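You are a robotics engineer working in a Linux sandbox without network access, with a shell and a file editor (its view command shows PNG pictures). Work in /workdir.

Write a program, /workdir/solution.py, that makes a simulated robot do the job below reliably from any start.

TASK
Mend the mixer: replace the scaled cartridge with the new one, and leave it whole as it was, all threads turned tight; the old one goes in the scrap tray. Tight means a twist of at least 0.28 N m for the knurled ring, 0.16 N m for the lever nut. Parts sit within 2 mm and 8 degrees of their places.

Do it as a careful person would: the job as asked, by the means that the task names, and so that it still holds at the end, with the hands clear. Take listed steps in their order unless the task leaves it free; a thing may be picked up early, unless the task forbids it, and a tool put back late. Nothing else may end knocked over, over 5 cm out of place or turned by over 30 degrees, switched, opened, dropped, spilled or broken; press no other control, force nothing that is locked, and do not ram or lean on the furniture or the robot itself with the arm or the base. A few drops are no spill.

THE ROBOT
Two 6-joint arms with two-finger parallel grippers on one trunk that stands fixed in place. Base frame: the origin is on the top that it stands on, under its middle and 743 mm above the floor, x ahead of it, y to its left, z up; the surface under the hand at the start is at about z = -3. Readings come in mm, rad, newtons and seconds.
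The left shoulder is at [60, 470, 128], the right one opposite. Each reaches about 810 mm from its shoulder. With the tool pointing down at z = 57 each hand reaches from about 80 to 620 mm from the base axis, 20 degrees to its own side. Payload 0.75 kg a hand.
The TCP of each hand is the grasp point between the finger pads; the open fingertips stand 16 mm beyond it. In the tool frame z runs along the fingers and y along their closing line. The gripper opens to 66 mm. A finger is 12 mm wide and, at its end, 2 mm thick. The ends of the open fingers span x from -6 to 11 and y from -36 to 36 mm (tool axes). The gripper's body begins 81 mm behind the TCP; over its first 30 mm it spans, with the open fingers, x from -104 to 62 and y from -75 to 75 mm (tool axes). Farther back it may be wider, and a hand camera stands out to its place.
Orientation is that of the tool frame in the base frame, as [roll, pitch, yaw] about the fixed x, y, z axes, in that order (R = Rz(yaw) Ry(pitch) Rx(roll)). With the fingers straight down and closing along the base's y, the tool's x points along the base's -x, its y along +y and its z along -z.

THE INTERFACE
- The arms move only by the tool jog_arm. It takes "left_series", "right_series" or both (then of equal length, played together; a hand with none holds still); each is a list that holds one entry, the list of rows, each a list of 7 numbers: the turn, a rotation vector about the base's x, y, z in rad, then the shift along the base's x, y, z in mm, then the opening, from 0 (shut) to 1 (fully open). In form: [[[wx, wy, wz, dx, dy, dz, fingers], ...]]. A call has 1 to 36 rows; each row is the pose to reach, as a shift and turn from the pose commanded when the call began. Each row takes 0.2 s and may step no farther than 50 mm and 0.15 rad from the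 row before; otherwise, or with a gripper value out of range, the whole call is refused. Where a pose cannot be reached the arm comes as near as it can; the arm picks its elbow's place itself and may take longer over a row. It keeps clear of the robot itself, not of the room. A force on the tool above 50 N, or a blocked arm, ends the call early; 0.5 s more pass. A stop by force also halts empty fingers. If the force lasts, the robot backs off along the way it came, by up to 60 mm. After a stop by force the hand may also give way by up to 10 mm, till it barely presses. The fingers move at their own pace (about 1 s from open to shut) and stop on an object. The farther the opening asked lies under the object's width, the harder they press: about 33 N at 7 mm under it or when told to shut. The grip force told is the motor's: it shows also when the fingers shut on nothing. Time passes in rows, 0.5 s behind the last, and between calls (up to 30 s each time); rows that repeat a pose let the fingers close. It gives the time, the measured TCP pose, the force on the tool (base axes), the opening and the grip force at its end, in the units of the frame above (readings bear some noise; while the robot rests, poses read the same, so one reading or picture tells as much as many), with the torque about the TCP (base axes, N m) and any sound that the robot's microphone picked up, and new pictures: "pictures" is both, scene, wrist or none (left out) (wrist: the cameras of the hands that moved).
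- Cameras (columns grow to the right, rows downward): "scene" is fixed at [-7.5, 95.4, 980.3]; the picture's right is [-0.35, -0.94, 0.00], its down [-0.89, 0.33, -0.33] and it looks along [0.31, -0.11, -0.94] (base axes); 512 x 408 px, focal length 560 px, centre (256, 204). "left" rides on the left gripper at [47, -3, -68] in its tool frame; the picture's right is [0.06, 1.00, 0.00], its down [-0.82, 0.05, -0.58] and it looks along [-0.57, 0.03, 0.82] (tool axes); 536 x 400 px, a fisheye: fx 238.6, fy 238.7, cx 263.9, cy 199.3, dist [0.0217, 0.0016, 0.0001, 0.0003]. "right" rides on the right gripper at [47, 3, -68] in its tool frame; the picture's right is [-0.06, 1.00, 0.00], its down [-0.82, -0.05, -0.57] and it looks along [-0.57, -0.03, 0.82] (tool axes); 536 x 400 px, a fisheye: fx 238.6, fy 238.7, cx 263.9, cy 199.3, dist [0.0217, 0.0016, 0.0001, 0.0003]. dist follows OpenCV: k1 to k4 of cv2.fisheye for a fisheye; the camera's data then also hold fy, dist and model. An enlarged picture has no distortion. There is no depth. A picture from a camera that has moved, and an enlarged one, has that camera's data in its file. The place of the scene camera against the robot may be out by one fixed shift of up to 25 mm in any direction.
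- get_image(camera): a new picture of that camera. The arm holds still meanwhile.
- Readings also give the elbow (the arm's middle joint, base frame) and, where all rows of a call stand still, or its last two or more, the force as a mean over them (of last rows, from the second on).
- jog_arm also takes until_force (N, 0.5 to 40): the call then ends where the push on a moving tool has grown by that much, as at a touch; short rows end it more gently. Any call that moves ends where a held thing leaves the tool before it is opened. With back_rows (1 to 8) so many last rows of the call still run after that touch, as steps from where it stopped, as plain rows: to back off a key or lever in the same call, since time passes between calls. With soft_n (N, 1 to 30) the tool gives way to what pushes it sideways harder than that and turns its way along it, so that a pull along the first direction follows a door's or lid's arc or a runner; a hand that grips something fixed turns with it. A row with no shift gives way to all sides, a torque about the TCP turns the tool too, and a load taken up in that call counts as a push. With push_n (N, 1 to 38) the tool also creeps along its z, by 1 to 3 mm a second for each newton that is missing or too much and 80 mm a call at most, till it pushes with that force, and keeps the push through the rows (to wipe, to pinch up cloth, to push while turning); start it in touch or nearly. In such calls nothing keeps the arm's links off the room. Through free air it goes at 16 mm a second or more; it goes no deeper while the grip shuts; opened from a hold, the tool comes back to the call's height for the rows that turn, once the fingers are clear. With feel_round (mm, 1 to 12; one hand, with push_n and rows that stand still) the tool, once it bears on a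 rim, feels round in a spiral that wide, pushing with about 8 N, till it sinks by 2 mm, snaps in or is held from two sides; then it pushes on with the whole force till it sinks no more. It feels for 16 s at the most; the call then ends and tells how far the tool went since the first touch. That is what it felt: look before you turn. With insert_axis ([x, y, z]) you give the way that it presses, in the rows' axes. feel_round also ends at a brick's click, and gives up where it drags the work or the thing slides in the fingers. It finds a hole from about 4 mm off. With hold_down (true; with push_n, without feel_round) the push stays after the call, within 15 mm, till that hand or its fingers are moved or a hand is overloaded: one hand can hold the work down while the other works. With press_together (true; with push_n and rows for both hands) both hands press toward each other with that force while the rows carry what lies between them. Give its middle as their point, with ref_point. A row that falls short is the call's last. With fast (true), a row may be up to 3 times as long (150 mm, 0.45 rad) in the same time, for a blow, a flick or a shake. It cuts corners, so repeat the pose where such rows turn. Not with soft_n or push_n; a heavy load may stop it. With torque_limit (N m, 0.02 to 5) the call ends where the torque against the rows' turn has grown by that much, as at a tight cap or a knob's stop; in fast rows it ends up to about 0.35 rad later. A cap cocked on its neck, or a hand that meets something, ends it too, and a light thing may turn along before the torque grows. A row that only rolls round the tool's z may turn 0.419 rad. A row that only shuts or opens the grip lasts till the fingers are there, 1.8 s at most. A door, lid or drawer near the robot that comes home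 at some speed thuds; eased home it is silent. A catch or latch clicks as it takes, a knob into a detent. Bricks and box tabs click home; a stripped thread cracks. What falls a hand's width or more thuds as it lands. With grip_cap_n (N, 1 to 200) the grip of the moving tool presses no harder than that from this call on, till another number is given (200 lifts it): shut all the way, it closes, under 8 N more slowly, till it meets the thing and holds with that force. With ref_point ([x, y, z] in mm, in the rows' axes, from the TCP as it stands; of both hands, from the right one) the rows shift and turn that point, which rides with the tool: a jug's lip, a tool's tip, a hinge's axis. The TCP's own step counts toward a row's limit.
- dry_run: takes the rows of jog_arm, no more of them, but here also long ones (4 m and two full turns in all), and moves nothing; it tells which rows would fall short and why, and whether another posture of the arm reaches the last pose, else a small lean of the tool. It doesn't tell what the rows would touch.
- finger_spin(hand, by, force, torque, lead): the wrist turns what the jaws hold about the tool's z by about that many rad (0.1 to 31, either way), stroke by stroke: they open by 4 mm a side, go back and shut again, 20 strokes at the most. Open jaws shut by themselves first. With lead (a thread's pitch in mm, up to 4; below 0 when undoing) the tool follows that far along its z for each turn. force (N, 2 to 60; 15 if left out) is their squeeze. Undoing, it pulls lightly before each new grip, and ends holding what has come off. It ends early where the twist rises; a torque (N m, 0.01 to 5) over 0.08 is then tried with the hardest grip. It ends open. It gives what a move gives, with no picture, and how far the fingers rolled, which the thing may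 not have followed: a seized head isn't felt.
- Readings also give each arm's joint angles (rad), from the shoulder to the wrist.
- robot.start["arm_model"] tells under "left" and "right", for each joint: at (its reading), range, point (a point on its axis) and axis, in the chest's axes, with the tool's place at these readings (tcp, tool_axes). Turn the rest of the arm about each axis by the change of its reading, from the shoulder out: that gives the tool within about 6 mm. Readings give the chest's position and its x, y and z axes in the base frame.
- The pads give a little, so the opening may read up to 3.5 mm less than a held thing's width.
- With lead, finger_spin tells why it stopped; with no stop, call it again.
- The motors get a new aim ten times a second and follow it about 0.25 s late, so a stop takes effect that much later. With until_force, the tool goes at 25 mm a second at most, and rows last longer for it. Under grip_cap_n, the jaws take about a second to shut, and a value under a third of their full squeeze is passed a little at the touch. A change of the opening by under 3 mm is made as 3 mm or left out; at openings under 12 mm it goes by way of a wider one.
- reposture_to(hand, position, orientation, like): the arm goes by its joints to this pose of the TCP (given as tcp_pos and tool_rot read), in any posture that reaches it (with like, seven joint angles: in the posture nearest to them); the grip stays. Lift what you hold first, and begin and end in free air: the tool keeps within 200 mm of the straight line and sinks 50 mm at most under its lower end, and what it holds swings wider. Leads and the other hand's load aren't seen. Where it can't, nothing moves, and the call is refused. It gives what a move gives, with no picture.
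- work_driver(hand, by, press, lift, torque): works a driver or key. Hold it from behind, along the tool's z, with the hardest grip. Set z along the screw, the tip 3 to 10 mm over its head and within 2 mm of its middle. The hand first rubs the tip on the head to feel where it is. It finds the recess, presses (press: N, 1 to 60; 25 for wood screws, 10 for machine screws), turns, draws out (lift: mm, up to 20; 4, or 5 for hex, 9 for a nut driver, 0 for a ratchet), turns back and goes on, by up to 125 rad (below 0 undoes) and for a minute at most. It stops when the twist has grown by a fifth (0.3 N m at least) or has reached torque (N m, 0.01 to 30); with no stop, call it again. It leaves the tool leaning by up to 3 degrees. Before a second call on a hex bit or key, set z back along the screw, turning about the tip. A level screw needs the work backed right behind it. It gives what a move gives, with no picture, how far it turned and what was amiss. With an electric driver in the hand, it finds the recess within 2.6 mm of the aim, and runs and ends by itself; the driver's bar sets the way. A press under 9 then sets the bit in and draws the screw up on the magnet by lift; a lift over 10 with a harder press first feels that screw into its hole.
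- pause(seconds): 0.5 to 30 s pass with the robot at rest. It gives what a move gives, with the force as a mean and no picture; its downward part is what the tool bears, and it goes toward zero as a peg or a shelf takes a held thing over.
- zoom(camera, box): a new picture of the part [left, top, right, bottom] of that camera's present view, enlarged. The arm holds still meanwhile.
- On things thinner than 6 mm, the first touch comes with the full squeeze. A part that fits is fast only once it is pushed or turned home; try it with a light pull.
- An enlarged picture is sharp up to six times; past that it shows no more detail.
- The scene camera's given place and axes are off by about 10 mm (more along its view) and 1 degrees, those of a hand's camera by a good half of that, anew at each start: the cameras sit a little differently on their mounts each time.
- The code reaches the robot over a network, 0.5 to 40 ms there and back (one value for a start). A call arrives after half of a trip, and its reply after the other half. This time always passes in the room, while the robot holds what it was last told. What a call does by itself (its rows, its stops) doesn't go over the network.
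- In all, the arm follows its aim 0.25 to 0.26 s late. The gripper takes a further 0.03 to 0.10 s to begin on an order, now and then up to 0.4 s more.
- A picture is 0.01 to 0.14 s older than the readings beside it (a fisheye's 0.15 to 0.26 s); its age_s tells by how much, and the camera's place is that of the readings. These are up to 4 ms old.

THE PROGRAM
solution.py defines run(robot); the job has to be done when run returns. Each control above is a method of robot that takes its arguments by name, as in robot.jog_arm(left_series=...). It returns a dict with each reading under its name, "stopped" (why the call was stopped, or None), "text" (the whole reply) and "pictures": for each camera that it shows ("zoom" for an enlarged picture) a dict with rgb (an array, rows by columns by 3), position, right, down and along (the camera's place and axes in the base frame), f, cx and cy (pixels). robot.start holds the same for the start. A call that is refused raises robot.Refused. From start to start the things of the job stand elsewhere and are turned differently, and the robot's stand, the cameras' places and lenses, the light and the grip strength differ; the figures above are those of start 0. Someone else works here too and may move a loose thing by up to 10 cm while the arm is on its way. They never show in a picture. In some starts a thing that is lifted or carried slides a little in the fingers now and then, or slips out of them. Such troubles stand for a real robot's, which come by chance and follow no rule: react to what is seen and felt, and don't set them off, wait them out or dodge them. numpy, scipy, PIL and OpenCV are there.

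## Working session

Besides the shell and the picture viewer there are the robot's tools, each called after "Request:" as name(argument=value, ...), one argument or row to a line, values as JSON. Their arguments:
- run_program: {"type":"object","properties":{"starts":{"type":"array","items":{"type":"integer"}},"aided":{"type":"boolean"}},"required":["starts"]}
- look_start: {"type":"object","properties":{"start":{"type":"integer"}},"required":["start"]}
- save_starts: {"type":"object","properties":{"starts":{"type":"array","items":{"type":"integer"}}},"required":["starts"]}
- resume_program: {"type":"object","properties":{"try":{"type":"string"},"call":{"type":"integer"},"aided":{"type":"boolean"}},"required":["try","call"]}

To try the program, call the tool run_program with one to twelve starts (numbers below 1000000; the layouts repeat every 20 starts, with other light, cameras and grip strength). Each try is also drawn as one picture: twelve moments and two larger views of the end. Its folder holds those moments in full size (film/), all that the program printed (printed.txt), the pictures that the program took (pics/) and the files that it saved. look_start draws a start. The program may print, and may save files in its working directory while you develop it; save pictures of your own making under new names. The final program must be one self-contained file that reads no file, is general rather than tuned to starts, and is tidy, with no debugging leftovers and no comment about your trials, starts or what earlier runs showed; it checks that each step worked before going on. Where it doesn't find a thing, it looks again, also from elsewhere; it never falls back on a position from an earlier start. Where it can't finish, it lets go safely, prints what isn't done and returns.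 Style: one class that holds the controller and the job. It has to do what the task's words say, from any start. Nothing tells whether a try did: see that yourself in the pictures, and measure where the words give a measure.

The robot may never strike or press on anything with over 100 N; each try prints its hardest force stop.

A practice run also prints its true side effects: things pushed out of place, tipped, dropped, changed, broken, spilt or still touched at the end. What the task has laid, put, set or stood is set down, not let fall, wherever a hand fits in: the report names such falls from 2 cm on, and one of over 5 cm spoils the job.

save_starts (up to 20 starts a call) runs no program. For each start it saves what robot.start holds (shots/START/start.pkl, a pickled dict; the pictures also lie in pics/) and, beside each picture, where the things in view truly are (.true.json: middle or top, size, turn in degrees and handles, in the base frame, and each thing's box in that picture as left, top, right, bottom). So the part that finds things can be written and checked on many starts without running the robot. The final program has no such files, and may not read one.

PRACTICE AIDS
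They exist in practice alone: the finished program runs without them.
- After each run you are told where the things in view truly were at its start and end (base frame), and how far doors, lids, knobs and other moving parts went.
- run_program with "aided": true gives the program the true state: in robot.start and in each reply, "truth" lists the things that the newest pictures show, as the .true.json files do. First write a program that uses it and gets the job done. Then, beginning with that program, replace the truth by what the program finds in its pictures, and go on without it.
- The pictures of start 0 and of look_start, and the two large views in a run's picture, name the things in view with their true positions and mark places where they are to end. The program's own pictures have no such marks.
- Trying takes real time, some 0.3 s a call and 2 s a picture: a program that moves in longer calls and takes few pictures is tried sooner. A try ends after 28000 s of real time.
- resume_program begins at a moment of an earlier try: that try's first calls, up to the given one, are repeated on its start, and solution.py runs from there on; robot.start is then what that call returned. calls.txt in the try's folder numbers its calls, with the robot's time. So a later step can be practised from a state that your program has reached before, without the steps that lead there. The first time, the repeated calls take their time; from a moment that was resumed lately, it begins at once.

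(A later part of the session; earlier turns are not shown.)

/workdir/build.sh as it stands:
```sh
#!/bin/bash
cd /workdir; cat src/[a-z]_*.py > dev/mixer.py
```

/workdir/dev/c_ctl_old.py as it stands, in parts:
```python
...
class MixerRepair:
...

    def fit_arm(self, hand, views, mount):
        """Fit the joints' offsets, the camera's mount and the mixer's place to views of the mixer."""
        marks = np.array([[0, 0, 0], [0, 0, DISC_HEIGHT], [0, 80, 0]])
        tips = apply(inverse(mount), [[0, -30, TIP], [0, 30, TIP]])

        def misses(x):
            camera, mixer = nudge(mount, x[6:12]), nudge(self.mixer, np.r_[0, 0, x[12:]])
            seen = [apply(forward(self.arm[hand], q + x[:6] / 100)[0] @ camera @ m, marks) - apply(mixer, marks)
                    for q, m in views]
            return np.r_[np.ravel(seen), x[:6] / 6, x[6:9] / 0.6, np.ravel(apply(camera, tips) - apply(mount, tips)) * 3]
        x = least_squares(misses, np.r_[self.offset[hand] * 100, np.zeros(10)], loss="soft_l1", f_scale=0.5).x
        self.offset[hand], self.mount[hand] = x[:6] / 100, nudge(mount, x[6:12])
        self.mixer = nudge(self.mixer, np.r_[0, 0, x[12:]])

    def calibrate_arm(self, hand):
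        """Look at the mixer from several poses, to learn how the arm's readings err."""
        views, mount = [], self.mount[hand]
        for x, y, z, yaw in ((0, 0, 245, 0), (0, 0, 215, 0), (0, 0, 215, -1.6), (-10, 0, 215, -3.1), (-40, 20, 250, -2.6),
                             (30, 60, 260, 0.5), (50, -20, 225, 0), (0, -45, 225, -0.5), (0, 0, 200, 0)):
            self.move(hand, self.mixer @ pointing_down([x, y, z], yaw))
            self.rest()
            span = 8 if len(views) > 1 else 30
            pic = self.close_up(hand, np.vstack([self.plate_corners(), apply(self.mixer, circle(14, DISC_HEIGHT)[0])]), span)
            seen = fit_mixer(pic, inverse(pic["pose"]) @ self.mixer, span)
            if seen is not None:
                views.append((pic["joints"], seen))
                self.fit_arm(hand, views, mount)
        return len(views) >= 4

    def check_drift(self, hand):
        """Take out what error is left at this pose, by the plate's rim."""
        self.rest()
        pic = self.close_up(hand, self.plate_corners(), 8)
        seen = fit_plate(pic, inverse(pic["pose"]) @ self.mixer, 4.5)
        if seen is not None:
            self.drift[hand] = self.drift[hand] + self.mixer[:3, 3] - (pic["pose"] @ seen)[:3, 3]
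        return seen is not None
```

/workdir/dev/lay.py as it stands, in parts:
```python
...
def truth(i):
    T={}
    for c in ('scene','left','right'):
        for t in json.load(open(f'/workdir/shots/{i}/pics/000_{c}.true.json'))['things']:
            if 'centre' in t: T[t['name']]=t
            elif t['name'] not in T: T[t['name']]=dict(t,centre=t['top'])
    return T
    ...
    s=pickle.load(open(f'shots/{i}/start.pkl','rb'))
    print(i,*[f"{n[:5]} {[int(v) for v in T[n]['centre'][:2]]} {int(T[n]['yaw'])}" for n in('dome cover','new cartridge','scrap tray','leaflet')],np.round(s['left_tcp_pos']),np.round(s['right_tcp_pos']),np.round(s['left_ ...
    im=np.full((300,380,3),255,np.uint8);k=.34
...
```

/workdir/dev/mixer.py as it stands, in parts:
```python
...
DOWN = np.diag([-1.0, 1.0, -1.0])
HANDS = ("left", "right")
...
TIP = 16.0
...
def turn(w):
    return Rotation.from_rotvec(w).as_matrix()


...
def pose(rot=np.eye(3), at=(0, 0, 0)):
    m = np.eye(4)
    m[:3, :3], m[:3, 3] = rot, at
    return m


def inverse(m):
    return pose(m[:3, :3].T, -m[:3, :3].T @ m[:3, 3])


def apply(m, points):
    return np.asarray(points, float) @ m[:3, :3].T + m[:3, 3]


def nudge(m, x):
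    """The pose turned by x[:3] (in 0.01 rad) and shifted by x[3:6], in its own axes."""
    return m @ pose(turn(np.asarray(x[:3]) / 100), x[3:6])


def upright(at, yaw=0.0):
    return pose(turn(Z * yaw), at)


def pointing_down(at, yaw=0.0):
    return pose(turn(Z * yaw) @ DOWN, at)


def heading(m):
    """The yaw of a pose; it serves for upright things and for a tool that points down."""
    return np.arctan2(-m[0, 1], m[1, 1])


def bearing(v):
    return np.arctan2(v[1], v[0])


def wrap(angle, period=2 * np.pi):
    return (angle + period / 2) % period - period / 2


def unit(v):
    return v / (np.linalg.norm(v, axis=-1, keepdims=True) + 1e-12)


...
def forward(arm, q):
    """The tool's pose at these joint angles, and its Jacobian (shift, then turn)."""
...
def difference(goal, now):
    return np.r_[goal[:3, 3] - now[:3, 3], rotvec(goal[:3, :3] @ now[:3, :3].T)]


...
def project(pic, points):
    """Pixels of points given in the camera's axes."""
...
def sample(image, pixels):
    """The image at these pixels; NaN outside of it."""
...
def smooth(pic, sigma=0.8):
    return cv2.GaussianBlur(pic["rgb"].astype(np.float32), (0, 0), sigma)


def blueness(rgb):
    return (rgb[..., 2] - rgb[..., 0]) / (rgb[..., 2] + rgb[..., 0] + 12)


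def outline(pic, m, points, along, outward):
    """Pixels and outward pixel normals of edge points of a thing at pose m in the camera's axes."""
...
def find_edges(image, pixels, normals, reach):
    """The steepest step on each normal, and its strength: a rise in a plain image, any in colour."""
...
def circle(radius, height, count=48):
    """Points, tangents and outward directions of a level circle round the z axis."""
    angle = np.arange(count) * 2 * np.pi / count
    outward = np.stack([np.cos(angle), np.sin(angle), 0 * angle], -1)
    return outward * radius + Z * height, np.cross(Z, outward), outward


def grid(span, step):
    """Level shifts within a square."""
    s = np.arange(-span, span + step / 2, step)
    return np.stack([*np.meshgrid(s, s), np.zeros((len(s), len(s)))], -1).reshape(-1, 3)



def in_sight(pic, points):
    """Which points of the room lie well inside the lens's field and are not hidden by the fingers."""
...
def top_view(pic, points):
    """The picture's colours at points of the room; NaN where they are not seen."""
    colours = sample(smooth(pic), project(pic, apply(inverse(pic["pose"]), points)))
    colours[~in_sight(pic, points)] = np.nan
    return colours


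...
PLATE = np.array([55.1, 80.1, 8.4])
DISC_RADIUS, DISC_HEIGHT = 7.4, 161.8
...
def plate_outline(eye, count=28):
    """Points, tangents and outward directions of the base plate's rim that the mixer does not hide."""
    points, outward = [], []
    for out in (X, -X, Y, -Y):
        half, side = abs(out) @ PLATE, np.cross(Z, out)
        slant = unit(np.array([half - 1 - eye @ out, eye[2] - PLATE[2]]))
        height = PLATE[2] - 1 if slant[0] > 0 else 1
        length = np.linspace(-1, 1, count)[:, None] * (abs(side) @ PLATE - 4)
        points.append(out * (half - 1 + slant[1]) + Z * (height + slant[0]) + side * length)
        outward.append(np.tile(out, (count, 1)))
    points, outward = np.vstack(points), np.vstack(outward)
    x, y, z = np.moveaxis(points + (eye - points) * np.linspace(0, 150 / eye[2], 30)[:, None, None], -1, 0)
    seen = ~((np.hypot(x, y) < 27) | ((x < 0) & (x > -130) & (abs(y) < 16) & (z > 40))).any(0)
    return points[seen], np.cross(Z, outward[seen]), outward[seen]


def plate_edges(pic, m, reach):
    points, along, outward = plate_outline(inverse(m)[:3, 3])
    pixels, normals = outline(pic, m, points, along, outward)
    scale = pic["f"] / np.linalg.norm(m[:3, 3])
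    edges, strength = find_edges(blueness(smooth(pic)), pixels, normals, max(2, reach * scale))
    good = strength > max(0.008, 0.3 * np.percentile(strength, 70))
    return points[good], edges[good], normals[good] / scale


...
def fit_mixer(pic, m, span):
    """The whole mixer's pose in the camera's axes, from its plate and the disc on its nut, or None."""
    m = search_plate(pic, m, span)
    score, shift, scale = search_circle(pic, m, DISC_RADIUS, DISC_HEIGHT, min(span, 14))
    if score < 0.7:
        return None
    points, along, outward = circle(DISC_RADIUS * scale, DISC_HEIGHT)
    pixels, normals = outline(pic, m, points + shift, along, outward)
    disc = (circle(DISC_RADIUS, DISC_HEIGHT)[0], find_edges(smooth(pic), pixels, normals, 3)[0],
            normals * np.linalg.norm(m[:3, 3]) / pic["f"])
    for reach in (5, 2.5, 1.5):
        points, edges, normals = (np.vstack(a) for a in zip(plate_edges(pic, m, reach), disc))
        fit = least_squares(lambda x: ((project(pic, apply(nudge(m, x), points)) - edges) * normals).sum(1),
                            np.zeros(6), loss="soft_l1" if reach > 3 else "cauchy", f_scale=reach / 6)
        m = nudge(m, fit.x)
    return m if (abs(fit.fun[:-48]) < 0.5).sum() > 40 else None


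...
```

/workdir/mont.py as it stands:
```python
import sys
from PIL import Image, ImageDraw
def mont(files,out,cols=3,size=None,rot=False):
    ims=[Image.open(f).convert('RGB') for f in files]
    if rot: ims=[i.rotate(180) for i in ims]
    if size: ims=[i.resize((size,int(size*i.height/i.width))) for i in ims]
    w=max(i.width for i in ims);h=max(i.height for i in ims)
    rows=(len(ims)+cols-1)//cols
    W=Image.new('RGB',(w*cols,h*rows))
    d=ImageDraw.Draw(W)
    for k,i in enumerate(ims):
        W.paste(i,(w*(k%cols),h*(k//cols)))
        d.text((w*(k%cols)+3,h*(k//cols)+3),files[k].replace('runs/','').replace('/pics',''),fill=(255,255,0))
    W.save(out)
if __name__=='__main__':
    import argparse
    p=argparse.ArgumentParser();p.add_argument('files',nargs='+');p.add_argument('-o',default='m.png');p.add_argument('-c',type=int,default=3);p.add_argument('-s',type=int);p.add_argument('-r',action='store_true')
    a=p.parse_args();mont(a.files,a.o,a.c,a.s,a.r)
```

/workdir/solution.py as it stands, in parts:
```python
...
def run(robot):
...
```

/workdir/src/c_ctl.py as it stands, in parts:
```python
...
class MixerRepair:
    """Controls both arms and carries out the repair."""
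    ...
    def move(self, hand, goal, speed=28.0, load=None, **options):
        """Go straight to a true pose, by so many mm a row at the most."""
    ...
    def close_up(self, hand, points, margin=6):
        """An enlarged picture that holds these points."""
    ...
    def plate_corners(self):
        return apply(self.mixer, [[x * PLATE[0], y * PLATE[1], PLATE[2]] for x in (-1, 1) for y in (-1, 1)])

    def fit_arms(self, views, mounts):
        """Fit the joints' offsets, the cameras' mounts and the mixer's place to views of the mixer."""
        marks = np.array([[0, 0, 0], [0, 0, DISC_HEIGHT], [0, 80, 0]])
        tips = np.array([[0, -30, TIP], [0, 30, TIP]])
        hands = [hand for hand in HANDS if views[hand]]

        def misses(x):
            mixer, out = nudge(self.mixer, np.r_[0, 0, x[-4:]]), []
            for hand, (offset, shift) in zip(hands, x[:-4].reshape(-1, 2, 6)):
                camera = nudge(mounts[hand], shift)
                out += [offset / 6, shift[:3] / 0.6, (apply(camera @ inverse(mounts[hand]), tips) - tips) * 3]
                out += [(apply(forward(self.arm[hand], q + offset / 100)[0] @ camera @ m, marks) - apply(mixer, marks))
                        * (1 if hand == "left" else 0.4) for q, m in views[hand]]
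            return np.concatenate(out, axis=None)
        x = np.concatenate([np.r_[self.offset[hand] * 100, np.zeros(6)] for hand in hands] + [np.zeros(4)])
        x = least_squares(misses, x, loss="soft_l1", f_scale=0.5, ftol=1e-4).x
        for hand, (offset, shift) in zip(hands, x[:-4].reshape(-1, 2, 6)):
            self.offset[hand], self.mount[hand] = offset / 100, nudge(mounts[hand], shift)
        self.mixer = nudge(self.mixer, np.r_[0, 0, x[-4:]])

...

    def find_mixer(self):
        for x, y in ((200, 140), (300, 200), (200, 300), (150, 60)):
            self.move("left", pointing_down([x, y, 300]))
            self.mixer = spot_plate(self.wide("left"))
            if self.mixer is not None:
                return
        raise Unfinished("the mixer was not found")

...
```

View /workdir/m.png

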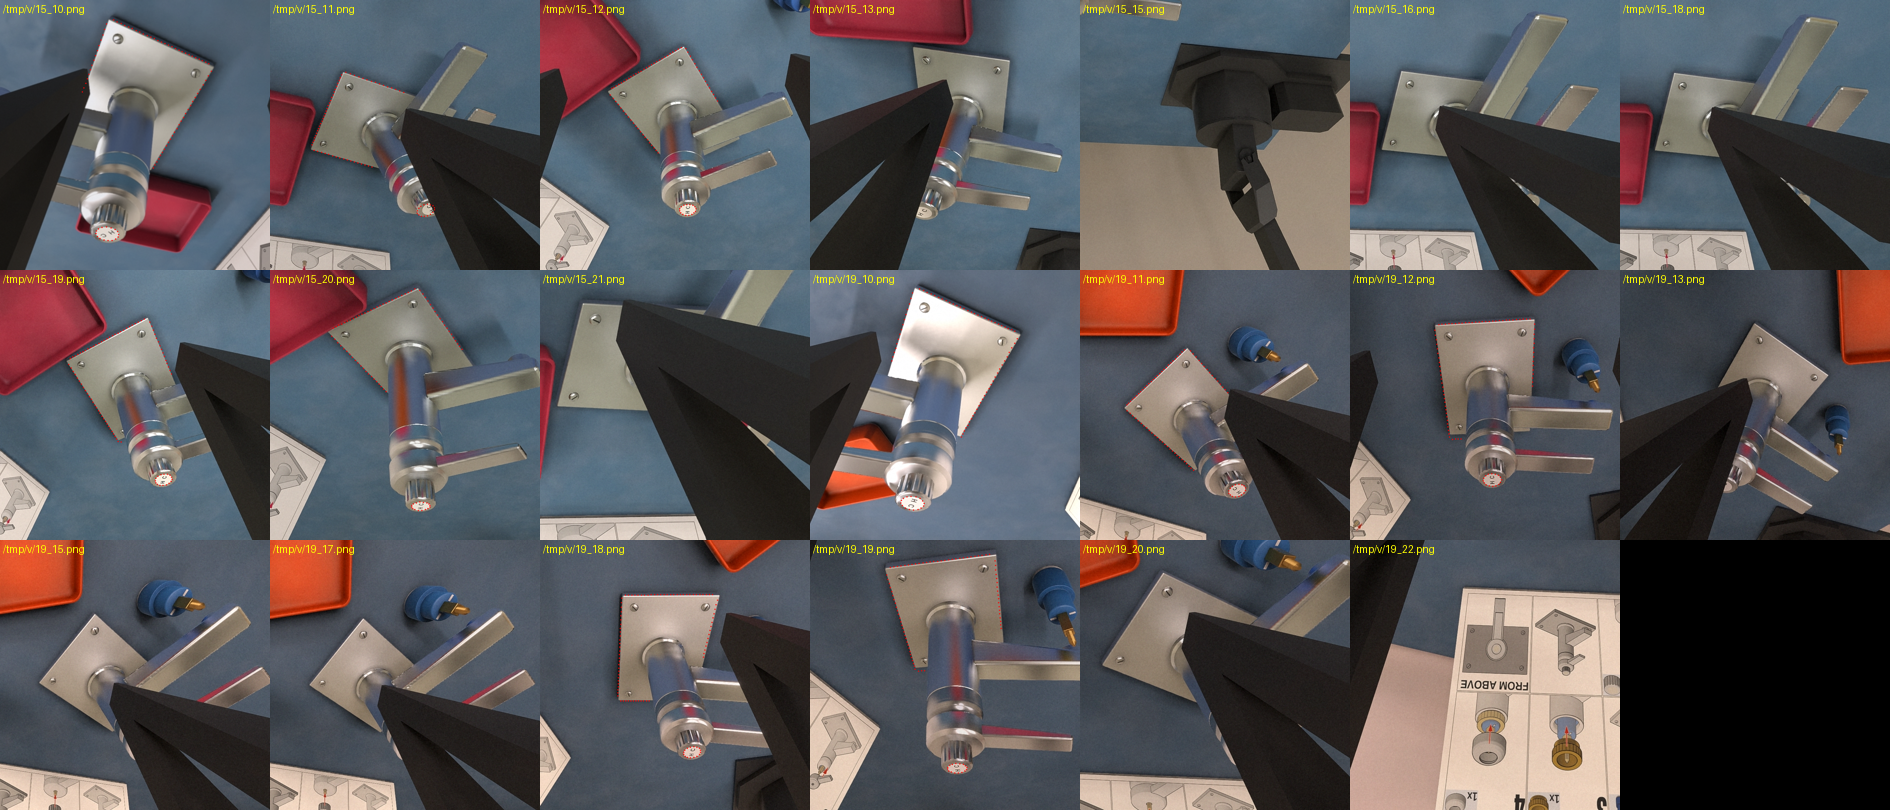

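```bash
cd /workdir && python - <<'EOF'
s=open('src/c_ctl.py').read()
a=s.index("    def fit_arms(self");b=s.index("    def find_mixer")
s=s[:a]+'''    def fit_arm(self, hand, views, mount):
        """Fit the joints' offsets and the camera's mount to views of the mixer, whose place the left arm settles."""
        marks = np.array([[0, 0, 0], [0, 0, DISC_HEIGHT], [0, 80, 0]])
        tips = apply(inverse(mount), [[0, -30, TIP], [0, 30, TIP]])

        def misses(x):
            camera, mixer = nudge(mount, x[6:12]), nudge(self.mixer, np.r_[0, 0, x[12:]])
            seen = [apply(forward(self.arm[hand], q + x[:6] / 100)[0] @ camera @ m, marks) - apply(mixer, marks)
                    for q, m in views]
            return np.r_[np.ravel(seen), np.ravel(apply(camera, tips) - apply(mount, tips)) * 3, x[6:9] / 0.6,
                         x[:6] / 6, x[12:] * [10, 0.05, 0.05, 0.3] * (hand == "right")]
        x = least_squares(misses, np.r_[self.offset[hand] * 100, np.zeros(10)], loss="soft_l1", f_scale=0.5).x
        self.offset[hand], self.mount[hand] = x[:6] / 100, nudge(mount, x[6:12])
        mixer = nudge(self.mixer, np.r_[0, 0, x[12:]])
        if hand == "left":
            self.mixer = mixer
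        self.drift[hand] = self.mixer[:3, 3] - mixer[:3, 3]

    def calibration_poses(self, hand):
        if hand == "left":
            return [self.mixer @ pointing_down(at, yaw) for *at, yaw in (
                (0, 0, 245, 0), (0, 0, 215, 0), (0, 0, 215, -1.6), (-10, 0, 215, -3.1), (-40, 20, 250, -2.6),
                (30, 60, 260, 0.5), (50, -20, 225, 0), (0, -45, 225, -0.5), (0, 0, 200, 0))]
        shoulder, poses = self.shoulder(hand), []
        ahead = min(bearing(self.mixer[:3, 3] - shoulder), 1.15)
        for reach, swing, height, yaw in ((450, 0, 290, 0), (480, 0, 220, 0.2), (470, -0.25, 270, -0.2),
                                          (380, 0, 230, 0), (500, 0.05, 240, -0.2)):
            at = shoulder + turn(Z * (ahead + swing)) @ X * reach + Z * height
            poses.append(pointing_down(at, bearing(self.mixer[:3, 3] - at) + yaw))
        return poses

    def calibrate_arm(self, hand):
        """Look at the mixer from several poses, to learn how the arm's readings err."""
        views, mount = [], self.mount[hand]
        for k in range(len(self.calibration_poses(hand))):
            self.move(hand, self.calibration_poses(hand)[k])
            for span in (10, 30) if views else (30, 60):
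                nut = apply(self.mixer, circle(14, DISC_HEIGHT)[0])
                pic = self.close_up(hand, np.vstack([self.plate_corners(), nut]), span)
                seen = fit_mixer(pic, inverse(pic["pose"]) @ self.mixer, span)
                if seen is not None:
                    views.append((pic["joints"], seen))
                    self.fit_arm(hand, views, mount)
                    break
        return views

'''+s[b:]
open('src/c_ctl.py','w').write(s)
s=open('src/b_vis.py').read()
s=s.replace('''        slant = unit(np.array([half - 1 - eye @ out, eye[2] - PLATE[2]]))
        height = PLATE[2] - 1 if slant[0] > 0 else 1
''','''        slant = unit(np.array([max(half - 1 - eye @ out, 0), eye[2] - PLATE[2]]))
''').replace("Z * (height + slant[0])","Z * (PLATE[2] - 1 + slant[0])")
s=s.replace('''    good = strength > max(0.008, 0.3 * np.percentile(strength, 70))
''','''    good = (strength > max(0.008, 0.3 * np.percentile(strength, 70))) & in_sight(pic, apply(pic["pose"] @ m, points))
''').replace("min(span, 14)","min(span, 20)")
open('src/b_vis.py','w').write(s)
EOF
./build.sh; cat > dev/t12.py <<'EOF'
import sys;sys.path.insert(0,'/workdir/dev')
from mixer import *
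import pickle,os,lay
np.set_printoptions(precision=2,suppress=True,linewidth=200)
for st in (19,8,11,10,15,0):
  class R: start=pickle.load(open(f'/workdir/shots/{st}/start.pkl','rb'))
  j=MixerRepair(R);S=pickle.load(open(f'/workdir/runs/026_start{st}/shots.pkl','rb'))
  t=lay.truth(st)['dome cover'];T=upright([t['centre'][0],t['centre'][1],t['foot_top_z'][0]-108],np.radians(t['yaw']+90))
  j.mixer=T
  for h in HANDS:
    V=[];mount=None
    for s in [s for s in S if s['tag']=='cal'+h][:9]:
        p=s['pic']
        if mount is None: mount=inverse(p['tool'])@p['pose']
        if 'seen' not in s: continue
        m=fit_mixer(p,s['seen'],10)
        if m is not None: V.append((p['joints'],m))
    j.fit_arm(h,V,mount)
    print(st,h,np.degrees(j.offset[h]),j.drift[h],difference(j.mixer,T)[:3],np.array([np.linalg.norm(j.drift[h]+apply(forward(j.arm[h],q+j.offset[h])[0]@j.mount[h]@m,Z*120)-apply(j.mixer,Z*120)) for q,m in V]))
  pickle.dump({k:v for k,v in j.__dict__.items() if k in('offset','mount','drift','mixer','arm')},open(f'/workdir/runs/026_start{st}/refit.pkl','wb'))
EOF
python dev/t12.py
```

```text
19 left [-0.03  0.02  0.33 -1.88  0.41  0.93] [0. 0. 0.] [1.63 5.88 1.93] [0.38 0.1  0.81 0.38 0.49 0.5  0.75 0.69 0.47]
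19 right [ 0.13  1.33 -0.01  2.98  0.64 -3.3 ] [16.51 -6.34 14.82] [1.63 5.88 1.93] [2.3  0.46 0.69 0.54]
8 left [ 0.01 -0.28  0.07 -1.4   0.3   1.72] [0. 0. 0.] [1.66 3.26 3.14] [0.26 0.32 1.02 0.47 0.65 0.37 0.48 0.65 0.71]
8 right [ 1.16  1.07  0.62 -2.44 -0.64  1.6 ] [ 5.7   0.54 11.1 ] [1.66 3.26 3.14] [0.89 1.74 0.47 1.27 0.75]
11 left [ 0.   -0.06  0.26  0.5   0.69 -1.27] [0. 0. 0.] [-4.39 -0.56  1.68] [0.23 0.06 1.06 0.57 0.72 0.44 0.58 0.5  0.78]
11 right [-0.34  0.7  -0.17  0.26  0.6  -1.65] [-5.76  0.23  2.97] [-4.39 -0.56  1.68] [1.07 0.47 0.96 0.56]
10 left [ 0.   -0.09  0.08  0.96 -1.08 -0.88] [0. 0. 0.] [ 2.42 -0.78  0.4 ] [0.25 0.37 0.32 0.5  0.4  0.34 0.32 0.32 0.36]
10 right [-0.07  0.38  0.14 -1.18  0.01  0.02] [-2.44  2.58  4.52] [ 2.42 -0.78  0.4 ] [2.08 0.49 0.63]
15 left [-0.02  0.07  0.19 -0.67  1.66  3.12] [0. 0. 0.] [-4.95  2.05  2.91] [0.29 0.19 0.94 0.5  0.8  0.51 0.65 0.56 0.61]
15 right [ 0.21  0.92  0.05  1.05 -1.29  2.34] [-3.99 -3.99 10.81] [-4.95  2.05  2.91] [3.69 0.66 0.41 0.4 ]
0 left [-0.01  0.29 -0.51 -3.01  1.66 -2.18] [0. 0. 0.] [4.56 6.99 3.16] [0.14 0.2  0.6  0.41 0.34 0.58 0.41 0.27 0.5 ]
0 right [ 1.79  1.14 -0.16 -1.26 -0.66 -4.43] [16.   -0.62 12.5 ] [4.56 6.99 3.16] [0.73 0.7  1.1  0.96 0.89]
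```

```bash
cd /workdir && python - <<'EOF'
s=open('src/c_ctl.py').read()
s=s.replace('''            return np.r_[np.ravel(seen), np.ravel(apply(camera, tips) - apply(mount, tips)) * 3, x[6:9] / 0.6,
                         x[:6] / 6, x[12:] * [10, 0.05, 0.05, 0.3] * (hand == "right")]''','''            return np.r_[np.ravel(seen) * trust, np.ravel(apply(camera, tips) - apply(mount, tips)) * 3,
                         x[:3] / 1.5, x[3:6] / 8, x[6:9] / 0.6, x[12:] * [10, 0.05, 0.05, 0.3] * (hand == "right")]''')
s=s.replace('''[0, 30, TIP]])

        def misses''','''[0, 30, TIP]])
        trust = 1 if hand == "left" else 0.3

        def misses''')
open('src/c_ctl.py','w').write(s)
EOF
cat > src/b_wparts.py <<'EOF'


# ---------------------------------------------------------------- the parts

def mirrored(lines, *mirrors):
    lines = np.array(lines, float).reshape(-1, 2, 3)
    for mirror in mirrors:
        lines = np.concatenate([lines, lines * mirror])
    return lines


# In a part's own axes, with the origin in the middle of its foot.
# rims: radius, height, rounding, side (1 outer, -1 hole), face (1 top, -1 underside); solids: radius, from, to.
CARTRIDGE = {
    "rims": [(17.5, 31, 0.5, 1, 1), (12.5, 50, 0.5, 1, 1), (17.5, 0, 0.5, 1, -1)],
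    "lines": mirrored([[6.5, 1, 50], [10.5, 1, 50], [4.5, 0.5, 71.7], [4.5, 3.5, 71.7], [0.5, 4.5, 71.7], [3.5, 4.5, 71.7]],
                      [1, -1, 1], [-1, 1, 1]),
    "solids": [(17.5, 0, 31), (12.5, 31, 50), (5.3, 50, 70), (3.7, 70, 87)], "grip": 40.5, "width": 24.9}
PARTS = {
    "nut": {"rims": [(7.4, 15, 0, 1, 1), (11.8, 15, 2.5, 1, 1), (11.8, 0, 0.5, 1, -1)], "lines": mirrored([]),
            "solids": [(12, 0, 15)], "grip": 3.5, "width": 22.8},
    "lever": {"rims": [(3.7, 17, 0.5, -1, 1), (24, 17, 3, 1, 1), (24, 0, 0.5, 1, -1)],
              "lines": mirrored([[-30, 11, 13], [-84, 11, 20]], [1, -1, 1]),
              "solids": [(24, 0, 17)], "grip": 4.5, "width": 47.4},
    "dome": {"rims": [(13.5, 21, 0.5, -1, 1), (24, 21, 10, 1, 1), (24, 0, 0.5, 1, -1)], "lines": mirrored([]),
             "solids": [(24, 0, 21)], "grip": 3.5, "width": 47.0},
    "ring": {"rims": [(13, 18, 0.5, -1, 1), (20.3, 18, 0.5, 1, 1), (20.3, 8, 0.5, 1, -1)], "lines": mirrored([]),
             "solids": [(20.5, 0, 18)], "grip": 9.7, "width": 40.0},
    "old cartridge": CARTRIDGE,
    "new cartridge": CARTRIDGE}


def rim_edges(shape, eye):
    edges = []
    for radius, height, rounding, side, face in shape["rims"]:
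        points, along, outward = circle(radius - side * rounding, height - face * rounding, 40 if radius > 5 else 20)
        sideways, upward = ((eye - points) * outward).sum(1) * side, (eye - points)[:, 2] * face
        skyline, crease = sideways * upward < 0, (sideways > 0) & (upward > 0)
        normal = unit(np.where(skyline, np.abs([upward, sideways]), 1).T)
        points = points + rounding * (normal[:, :1] * outward * side + normal[:, 1:] * Z * face)
        edges.append(np.stack([points, along, outward])[:, skyline | crease & (rounding < 1)])
    return np.concatenate(edges, 1)


def line_edges(shape):
    edges = [np.zeros((3, 0, 3))]
    for start, end in shape["lines"]:
        points = np.linspace(start, end, 3 + int(np.linalg.norm(end - start) / 4))
        along = np.broadcast_to(unit(end - start), points.shape)
        edges.append(np.stack([points, along, np.cross(Z, along)]))
    return np.concatenate(edges, 1)


def part_edges(pic, shape, m, rims=True, lines=True):
    """Points, tangents and outward directions of those edges of a part at pose m that the picture can show."""
    eye = apply(inverse(m), pic["pose"][:3, 3])
    edges = np.concatenate([rim_edges(shape, eye)] * rims + [line_edges(shape)] * lines, 1)
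    x, y, z = np.moveaxis(edges[0] + unit(eye - edges[0]) * np.arange(2, 100, 2)[:, None, None], -1, 0)
    seen = in_sight(pic, apply(m, edges[0]))
    for radius, low, high in shape["solids"][1:]:
        seen &= ~((np.hypot(x, y) < radius) & (z > low) & (z < high)).any(0)
    return edges[:, seen]


def edge_field(pic, sigma):
    """The direction of the edge at each pixel, as a doubled angle's cosine and sine that fade where there is none."""
    colours = np.log(smooth(pic, sigma) + 15)
    gx, gy = cv2.Sobel(colours, -1, 1, 0), cv2.Sobel(colours, -1, 0, 1)
    xx, yy, xy = (gx * gx).sum(2), (gy * gy).sum(2), (gx * gy).sum(2)
    floor = max(4 * np.percentile(xx + yy, 40), (0.15 / sigma) ** 2)
    return np.dstack([xx - yy, 2 * xy]) / (xx + yy + floor)[..., None]


def edge_scores(pic, field, m, edges, shifts=np.zeros((1, 3))):
    """How well (up to 1) these edges of a part at pose m lie on the picture's, for each shift in its axes."""
    m = inverse(pic["pose"]) @ m
    nx, ny = outline(pic, m, *edges)[1].T
    found = np.nan_to_num(sample(field, project(pic, apply(m, edges[0] + shifts[:, None]))))
    return (found[..., 0] * (nx * nx - ny * ny) + found[..., 1] * 2 * nx * ny).sum(1) / max(len(nx), 20)


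def pixels_per_mm(pic, at):
    return pic["f"] / max(apply(inverse(pic["pose"]), at)[2], 40)


def best_turn(pic, field, shape, m):
    """The pose turned about its own axis to where the part's straight edges show best."""
    trials = [m @ upright((0, 0, 0), yaw) for yaw in np.radians(np.arange(0, 360, 1.5))]
    return max(trials, key=lambda t: edge_scores(pic, field, t, line_edges(shape), grid(0.6, 0.6)).max())


def refine_part(pic, shape, m, slack):
    """The pose fitted to the edges, as far as its slack (see nudge) lets it; and how well it then lies on them."""
    start, x, scale = m, np.zeros(6), pixels_per_mm(pic, apply(m, Z * shape["grip"]))
    colours = np.sqrt(smooth(pic) + 5)
    for reach in (1.6, 0.9, 0.5):
        edges = part_edges(pic, shape, m)
        if edges.shape[1] < 20:
            return m, 0.0
        pixels, normals = outline(pic, inverse(pic["pose"]) @ m, *edges)
        found, strength = find_edges(colours, pixels, normals, max(reach * scale, 1.5))
        weight = np.minimum(strength / (np.median(strength) + 1e-6), 1) / scale

        def misses(x):
            pixels = project(pic, apply(inverse(pic["pose"]) @ slack(start, x), edges[0]))
            return np.r_[((pixels - found) * normals).sum(1) * weight, x / 40]
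        x = least_squares(misses, x, loss="cauchy", f_scale=reach / 4).x
        m = slack(start, x)
    return m, edge_scores(pic, edge_field(pic, max(0.3 * scale, 1)), m, edges)[0]


def on_table(m, x):
    return nudge(m, x * [0, 0, 3, 1, 1, 0])


def has_colour_of(pic, name, m):
    """Tells the new cartridge, which is bluer than the table, from all else."""
    shape = PARTS[name]
    inner, outer = (blueness(top_view(pic, apply(m, circle(*c)[0])))
                    for c in ((shape["solids"][0][0] - 7, shape["rims"][1][1]), (45, 0)))
    inner, outer = inner[~np.isnan(inner)], outer[~np.isnan(outer)]
    return len(inner) > 0 and len(outer) > 0 and (np.median(inner) > np.percentile(outer, 75)) == (name == "new cartridge")


def find_standing(pic, name, around, span):
    """The pose of a part that stands on the table within so many mm of a point, or None."""
    shape, found = PARTS[name], []
    field = edge_field(pic, max(0.7 * pixels_per_mm(pic, around), 1))
    shifts = grid(15, 1.25)
    for tile in grid(30 * np.ceil((span - 15) / 30), 30):
        m = upright(around + tile)
        edges = part_edges(pic, shape, m, lines=False)
        if edges.shape[1] > 30:
            scores = edge_scores(pic, field, m, edges[:, ::2], shifts)
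            found.append((scores.max(), m @ pose(at=shifts[scores.argmax()])))
    best = None, 0.0
    for score, m in sorted(found, key=lambda f: -f[0])[:6]:
        if score > 0.4 and has_colour_of(pic, name, m):
            if len(shape["lines"]):
                m = best_turn(pic, field, shape, m)
            best = max(best, refine_part(pic, shape, m, on_table), key=lambda fit: fit[1])
    return best


def find_held(pic, name, held):
    """The pose in the tool's axes of a part between the fingers, which may have slid and swung from the given one."""
    shape, tool = PARTS[name], pic["tool"]

    def in_fingers(m, x):
        return nudge(tool, x * [0.1, 1, 0, 1, 0.3, 1]) @ inverse(tool) @ nudge(m, x * [0, 0, 3, 0, 0, 0])
    field = edge_field(pic, 0.6 * pixels_per_mm(pic, tool[:3, 3]))
    slides = grid(10, 0.8)[:, [0, 2, 1]]
    best = -1, None
    for swing in np.radians(np.arange(-24, 25, 4)):
        m = tool @ pose(turn(Y * swing), Z * 10) @ pose(at=-Z * 10) @ held
        shifts = slides @ tool[:3, :3].T @ m[:3, :3]
        scores = edge_scores(pic, field, m, part_edges(pic, shape, m), shifts)
        scores -= 0.005 * np.linalg.norm(slides, axis=1) + 0.15 * abs(swing)
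        if scores.max() > best[0]:
            best = scores.max(), m @ pose(at=shifts[scores.argmax()])
    m, score = refine_part(pic, shape, best[1], in_fingers)
    return inverse(tool) @ m, score
EOF
./build.sh; python dev/t12.py | grep right; cat > dev/vv.py <<'EOF'
import sys;sys.path.insert(0,'/workdir/dev')
from mixer import *
import pickle,os,time
np.set_printoptions(precision=2,suppress=True,linewidth=200)
os.makedirs('/tmp/v',exist_ok=True);os.system('rm -f /tmp/v/*')
def shots(run):
    S=pickle.load(open(f'/workdir/runs/{run}/shots.pkl','rb'))
    for s in S:
        if 'tool' in s and 'tool' not in s['pic']: s['pic'].update(tool=s['tool'],gap=s.get('gap',66))
    return S
def draw(p,name,m,out,crop=True):
    im=p['rgb'][...,::-1].copy()
    if m is not None:
        u=project(p,apply(inverse(p['pose'])@m,part_edges(p,PARTS[name],m)[0]))
        lo=np.maximum(u.min(0)-20,0).astype(int);hi=np.minimum(u.max(0)+20,im.shape[1::-1]).astype(int)
        if not crop: lo=np.zeros(2,int);hi=np.array(im.shape[1::-1])
        k=480/max(hi-lo);im=cv2.resize(im[lo[1]:hi[1],lo[0]:hi[0]],None,fx=k,fy=k,interpolation=cv2.INTER_CUBIC)
        for v in (u-lo)*k: cv2.circle(im,tuple(int(a*8) for a in v-.5),12,(0,0,255),-1,cv2.LINE_AA,3)
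    cv2.imwrite(f'/tmp/v/{out}.png',im)
def heldstr(h): 
    return f"at {h[:3,3]} pitch {np.degrees(h[0,2]):.1f} roll {np.degrees(h[1,2]):.1f} yaw {np.degrees(heading(pose(DOWN)@h)):.1f}"
EOF
cat > dev/t13.py <<'EOF'
from vv import *
for st in (19,8,11,15,0):
    for k,s in enumerate(shots(f'026_start{st}')):
        if s['tag']=='new':
            t=s['truth']['new cartridge'];c=np.r_[t['centre'][:2],s['mixer'][2,3]];t0=time.time()
            m,sc=find_standing(s['pic'],'new cartridge',c,130 if s['pic']['tool'][2,3]>200 else 15)
            print(st,k,round(sc,2),None if m is None else (m[:3,3]-c,round(np.degrees(wrap(heading(m)-np.radians(t['yaw']+90),np.pi)),1)),round(time.time()-t0,1))
            if st in(19,0) and s['pic']['tool'][2,3]<200: draw(s['pic'],'new cartridge',m,f'{st}_{k}')
for run in('019_start5','020_start5','023_start5','024_start5','025_start5'):
    for k,s in enumerate(shots(run)):
        if 'tool' not in s or s['gap']>50: continue
        name=[n for n in PARTS if abs(PARTS[n]['width']-s['gap'])<1 and (s['gap']<45 or n in s['tag'])]
        if not name: continue
        name=name[0];h,sc=find_held(s['pic'],name,pose(DOWN,Z*(TIP+PARTS[name]['grip'])))
        print(run,k,s['tag'],name,round(sc,2),heldstr(h),'in mixer',(inverse(s['mixer'])@s['tool']@h)[:3,3])
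        if run!='019_start5' and (run!='020_start5'): draw(s['pic'],name,s['tool']@h,f'{run[:3]}_{k}')
EOF
cd dev; python t13.py; cd ..; python mont.py /tmp/v/*.png -c 5 -s 384
```

```text
19 right [-0.05 -0.09 -0.15  2.91  1.45 -3.35] [15.26 -2.31  1.89] [1.45 5.71 2.47] [3.09 1.09 0.74 2.02]
8 right [ 0.2   0.21  0.12 -2.3   0.46  1.16] [0.17 5.78 0.72] [1.76 3.11 3.04] [1.5  2.08 0.59 1.14 1.92]
11 right [-0.02  0.23  0.02  0.3   0.74 -1.59] [-2.01  0.22  0.2 ] [-4.32 -0.65  1.97] [1.31 0.69 0.82 1.12]
10 right [ 0.03  0.07  0.02 -1.17  0.25  0.03] [-0.87  2.66  0.45] [ 2.48 -0.86  0.45] [2.26 0.61 1.08]
15 right [ 0.07 -0.1  -0.13  1.01 -0.63  2.11] [-3.78 -0.94  1.19] [-5.08  2.01  3.28] [4.07 0.86 0.72 1.64]
0 right [ 0.37 -0.05 -0.17 -1.1   0.07 -4.97] [6.15 7.44 2.12] [4.43 7.09 3.06] [1.44 1.31 1.1  1.33 2.4 ]
19 26 0.84 (array([ 0.33, -0.13,  0.  ]), np.float64(-0.3)) 0.4
19 27 0.73 (array([ 0.64, -0.53,  0.  ]), np.float64(-0.5)) 0.4
19 28 0.88 (array([-0.03, -0.01,  0.  ]), np.float64(-0.1)) 0.2
8 25 0.81 (array([ 4.32, -0.09,  0.  ]), np.float64(0.2)) 0.5
8 26 0.76 (array([ 4.3, -0.2,  0. ]), np.float64(1.1)) 0.4
8 27 0.9 (array([4.22, 0.66, 0.  ]), np.float64(0.8)) 0.2
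11 26 0.87 (array([ 0.63, -1.5 ,  0.  ]), np.float64(-1.7)) 0.4
11 27 0.75 (array([ 0.65, -1.61,  0.  ]), np.float64(1.0)) 0.4
11 28 0.93 (array([ 0.3 , -1.48,  0.  ]), np.float64(-0.1)) 0.2
15 26 0.85 (array([3.93, 0.71, 0.  ]), np.float64(1.6)) 0.6
15 27 0.7 (array([3.98, 0.51, 0.  ]), np.float64(2.1)) 0.4
15 28 0.89 (array([3.59, 0.82, 0.  ]), np.float64(1.7)) 0.2
0 27 0.88 (array([ 1.05, -1.03,  0.  ]), np.float64(1.2)) 0.4
0 28 0.81 (array([ 0.72, -0.85,  0.  ]), np.float64(0.1)) 0.4
0 29 0.94 (array([ 1.  , -1.19,  0.  ]), np.float64(-0.2)) 0.2
019_start5 0 nut nut 0.84 at [ 0.26  0.03 19.43] pitch 0.2 roll 0.1 yaw -0.0 in mixer [ -0.42  -1.61 179.86]
019_start5 2 lever lever 0.55 at [-3.45  0.48 26.91] pitch 4.5 roll 0.1 yaw 1.1 in mixer [  2.9    1.   164.27]
019_start5 4 dome dome 0.66 at [-0.23 -0.15 24.32] pitch -4.8 roll 1.0 yaw -6.8 in mixer [  0.86  -0.66 166.38]
019_start5 6 ring ring 0.77 at [-0.66 -0.03 25.84] pitch 2.7 roll 0.0 yaw -0.3 in mixer [ -0.4   -1.74 167.64]
020_start5 0 oldgrip old cartridge 0.65 at [-0.65  1.73 54.99] pitch 0.4 roll -2.0 yaw -1.1 in mixer [ 0.5   0.97 72.03]
020_start5 2 oldout old cartridge 0.65 at [-1.15 -0.49 54.74] pitch 1.5 roll 0.2 yaw -0.8 in mixer [  1.32  -0.45 124.78]
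020_start5 4 oldhigh old cartridge 0.66 at [-1.41 -0.24 54.63] pitch 1.9 roll 0.2 yaw -1.7 in mixer [-149.42  -51.49  157.85]Traceback (most recent call last):
  File "/workdir/dev/t13.py", line 11, in <module>
    if 'tool' not in s or s['gap']>50: continue
                          ~^^^^^^^
KeyError: 'gap'
```

View /workdir/m.png

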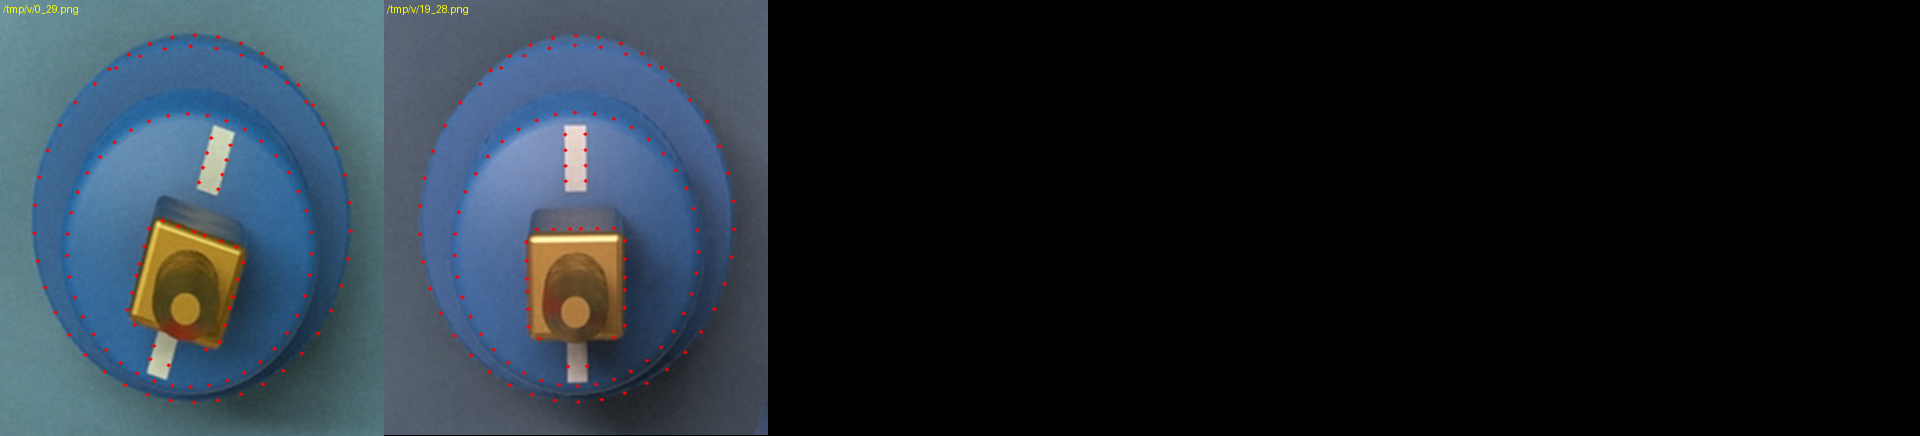

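```bash
cd /workdir && cat > dev/t13.py <<'EOF'
from vv import *
for run in('019_start5','020_start5','023_start5','024_start5','025_start5'):
    for k,s in enumerate(shots(run)):
        if 'gap' not in s or s['gap']>50: continue
        name=[n for n in PARTS if abs(PARTS[n]['width']-s['gap'])<1 and (s['gap']<45 or n in s['tag'])]
        if not name: continue
        name=name[0];h0=pose(DOWN,Z*(TIP+PARTS[name]['grip']));h,sc=find_held(s['pic'],name,h0)
        print(run,k,s['tag'],name,round(sc,2),heldstr(h),'in mixer',(inverse(s['mixer'])@s['tool']@h)[:3,3])
        if (run[:3],k) in(('019',0),('019',2),('019',4),('019',6),('020',2),('020',4),('025',4),('025',10)): draw(s['pic'],name,s['tool']@(h if len(sys.argv)>1 else h0),f'{run[:3]}_{k}')
EOF
cd dev; python t13.py; cd ..; python mont.py /tmp/v/*.png -c 4 -s 480
```

```text
019_start5 0 nut nut 0.84 at [ 0.26  0.03 19.43] pitch 0.2 roll 0.1 yaw -0.0 in mixer [ -0.42  -1.61 179.86]
019_start5 2 lever lever 0.55 at [-3.45  0.48 26.91] pitch 4.5 roll 0.1 yaw 1.1 in mixer [  2.9    1.   164.27]
019_start5 4 dome dome 0.66 at [-0.23 -0.15 24.32] pitch -4.8 roll 1.0 yaw -6.8 in mixer [  0.86  -0.66 166.38]
019_start5 6 ring ring 0.77 at [-0.66 -0.03 25.84] pitch 2.7 roll 0.0 yaw -0.3 in mixer [ -0.4   -1.74 167.64]
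020_start5 0 oldgrip old cartridge 0.65 at [-0.65  1.73 54.99] pitch 0.4 roll -2.0 yaw -1.1 in mixer [ 0.5   0.97 72.03]
020_start5 2 oldout old cartridge 0.65 at [-1.15 -0.49 54.74] pitch 1.5 roll 0.2 yaw -0.8 in mixer [  1.32  -0.45 124.78]
020_start5 4 oldhigh old cartridge 0.66 at [-1.41 -0.24 54.63] pitch 1.9 roll 0.2 yaw -1.7 in mixer [-149.42  -51.49  157.85]
023_start5 0 rib old cartridge 0.68 at [-0.05 -0.63 52.91] pitch 0.6 roll 0.2 yaw -1.4 in mixer [ 0.33 -0.92 76.44]
024_start5 0 ring ring 0.82 at [-0.14  0.33 27.49] pitch 1.8 roll 0.1 yaw 1.8 in mixer [ -0.79  -0.12 166.47]
024_start5 2 ring ring 0.59 at [ 3.87 -0.65 22.54] pitch -3.7 roll -0.0 yaw 0.2 in mixer [  0.1   -3.63 132.25]
024_start5 4 ringon ring 0.65 at [-0.08  0.69 28.05] pitch 1.0 roll -2.4 yaw -1.1 in mixer [ -0.32   0.29 103.89]
025_start5 2 dome dome 0.64 at [-0.44 -0.66 22.37] pitch 3.2 roll -0.1 yaw 5.5 in mixer [  1.63  -1.05 168.97]
025_start5 4 dome dome 0.72 at [-5.37  0.66 28.22] pitch 4.9 roll 0.1 yaw 0.5 in mixer [  5.4    0.88 124.06]
025_start5 6 domeon dome 0.59 at [-4.76  0.72 27.11] pitch 3.9 roll -0.2 yaw -1.4 in mixer [  5.66   0.49 102.07]
025_start5 10 lever lever 0.53 at [-5.91  1.11 31.72] pitch 3.8 roll -1.8 yaw 0.8 in mixer [  5.95   0.72 152.39]
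025_start5 12 leveron lever 0.61 at [-3.67  0.9  29.5 ] pitch 1.9 roll -0.0 yaw 2.1 in mixer [  4.22   1.15 122.16]
025_start5 16 nut nut 0.8 at [ 0.83 -0.01 20.3 ] pitch -0.6 roll -0.1 yaw -0.1 in mixer [ -0.54  -0.95 162.17]
025_start5 18 nuton nut 0.83 at [ 0.19 -0.17 20.44] pitch -0.1 roll -0.0 yaw -0.2 in mixer [  0.28   0.17 149.78]
```

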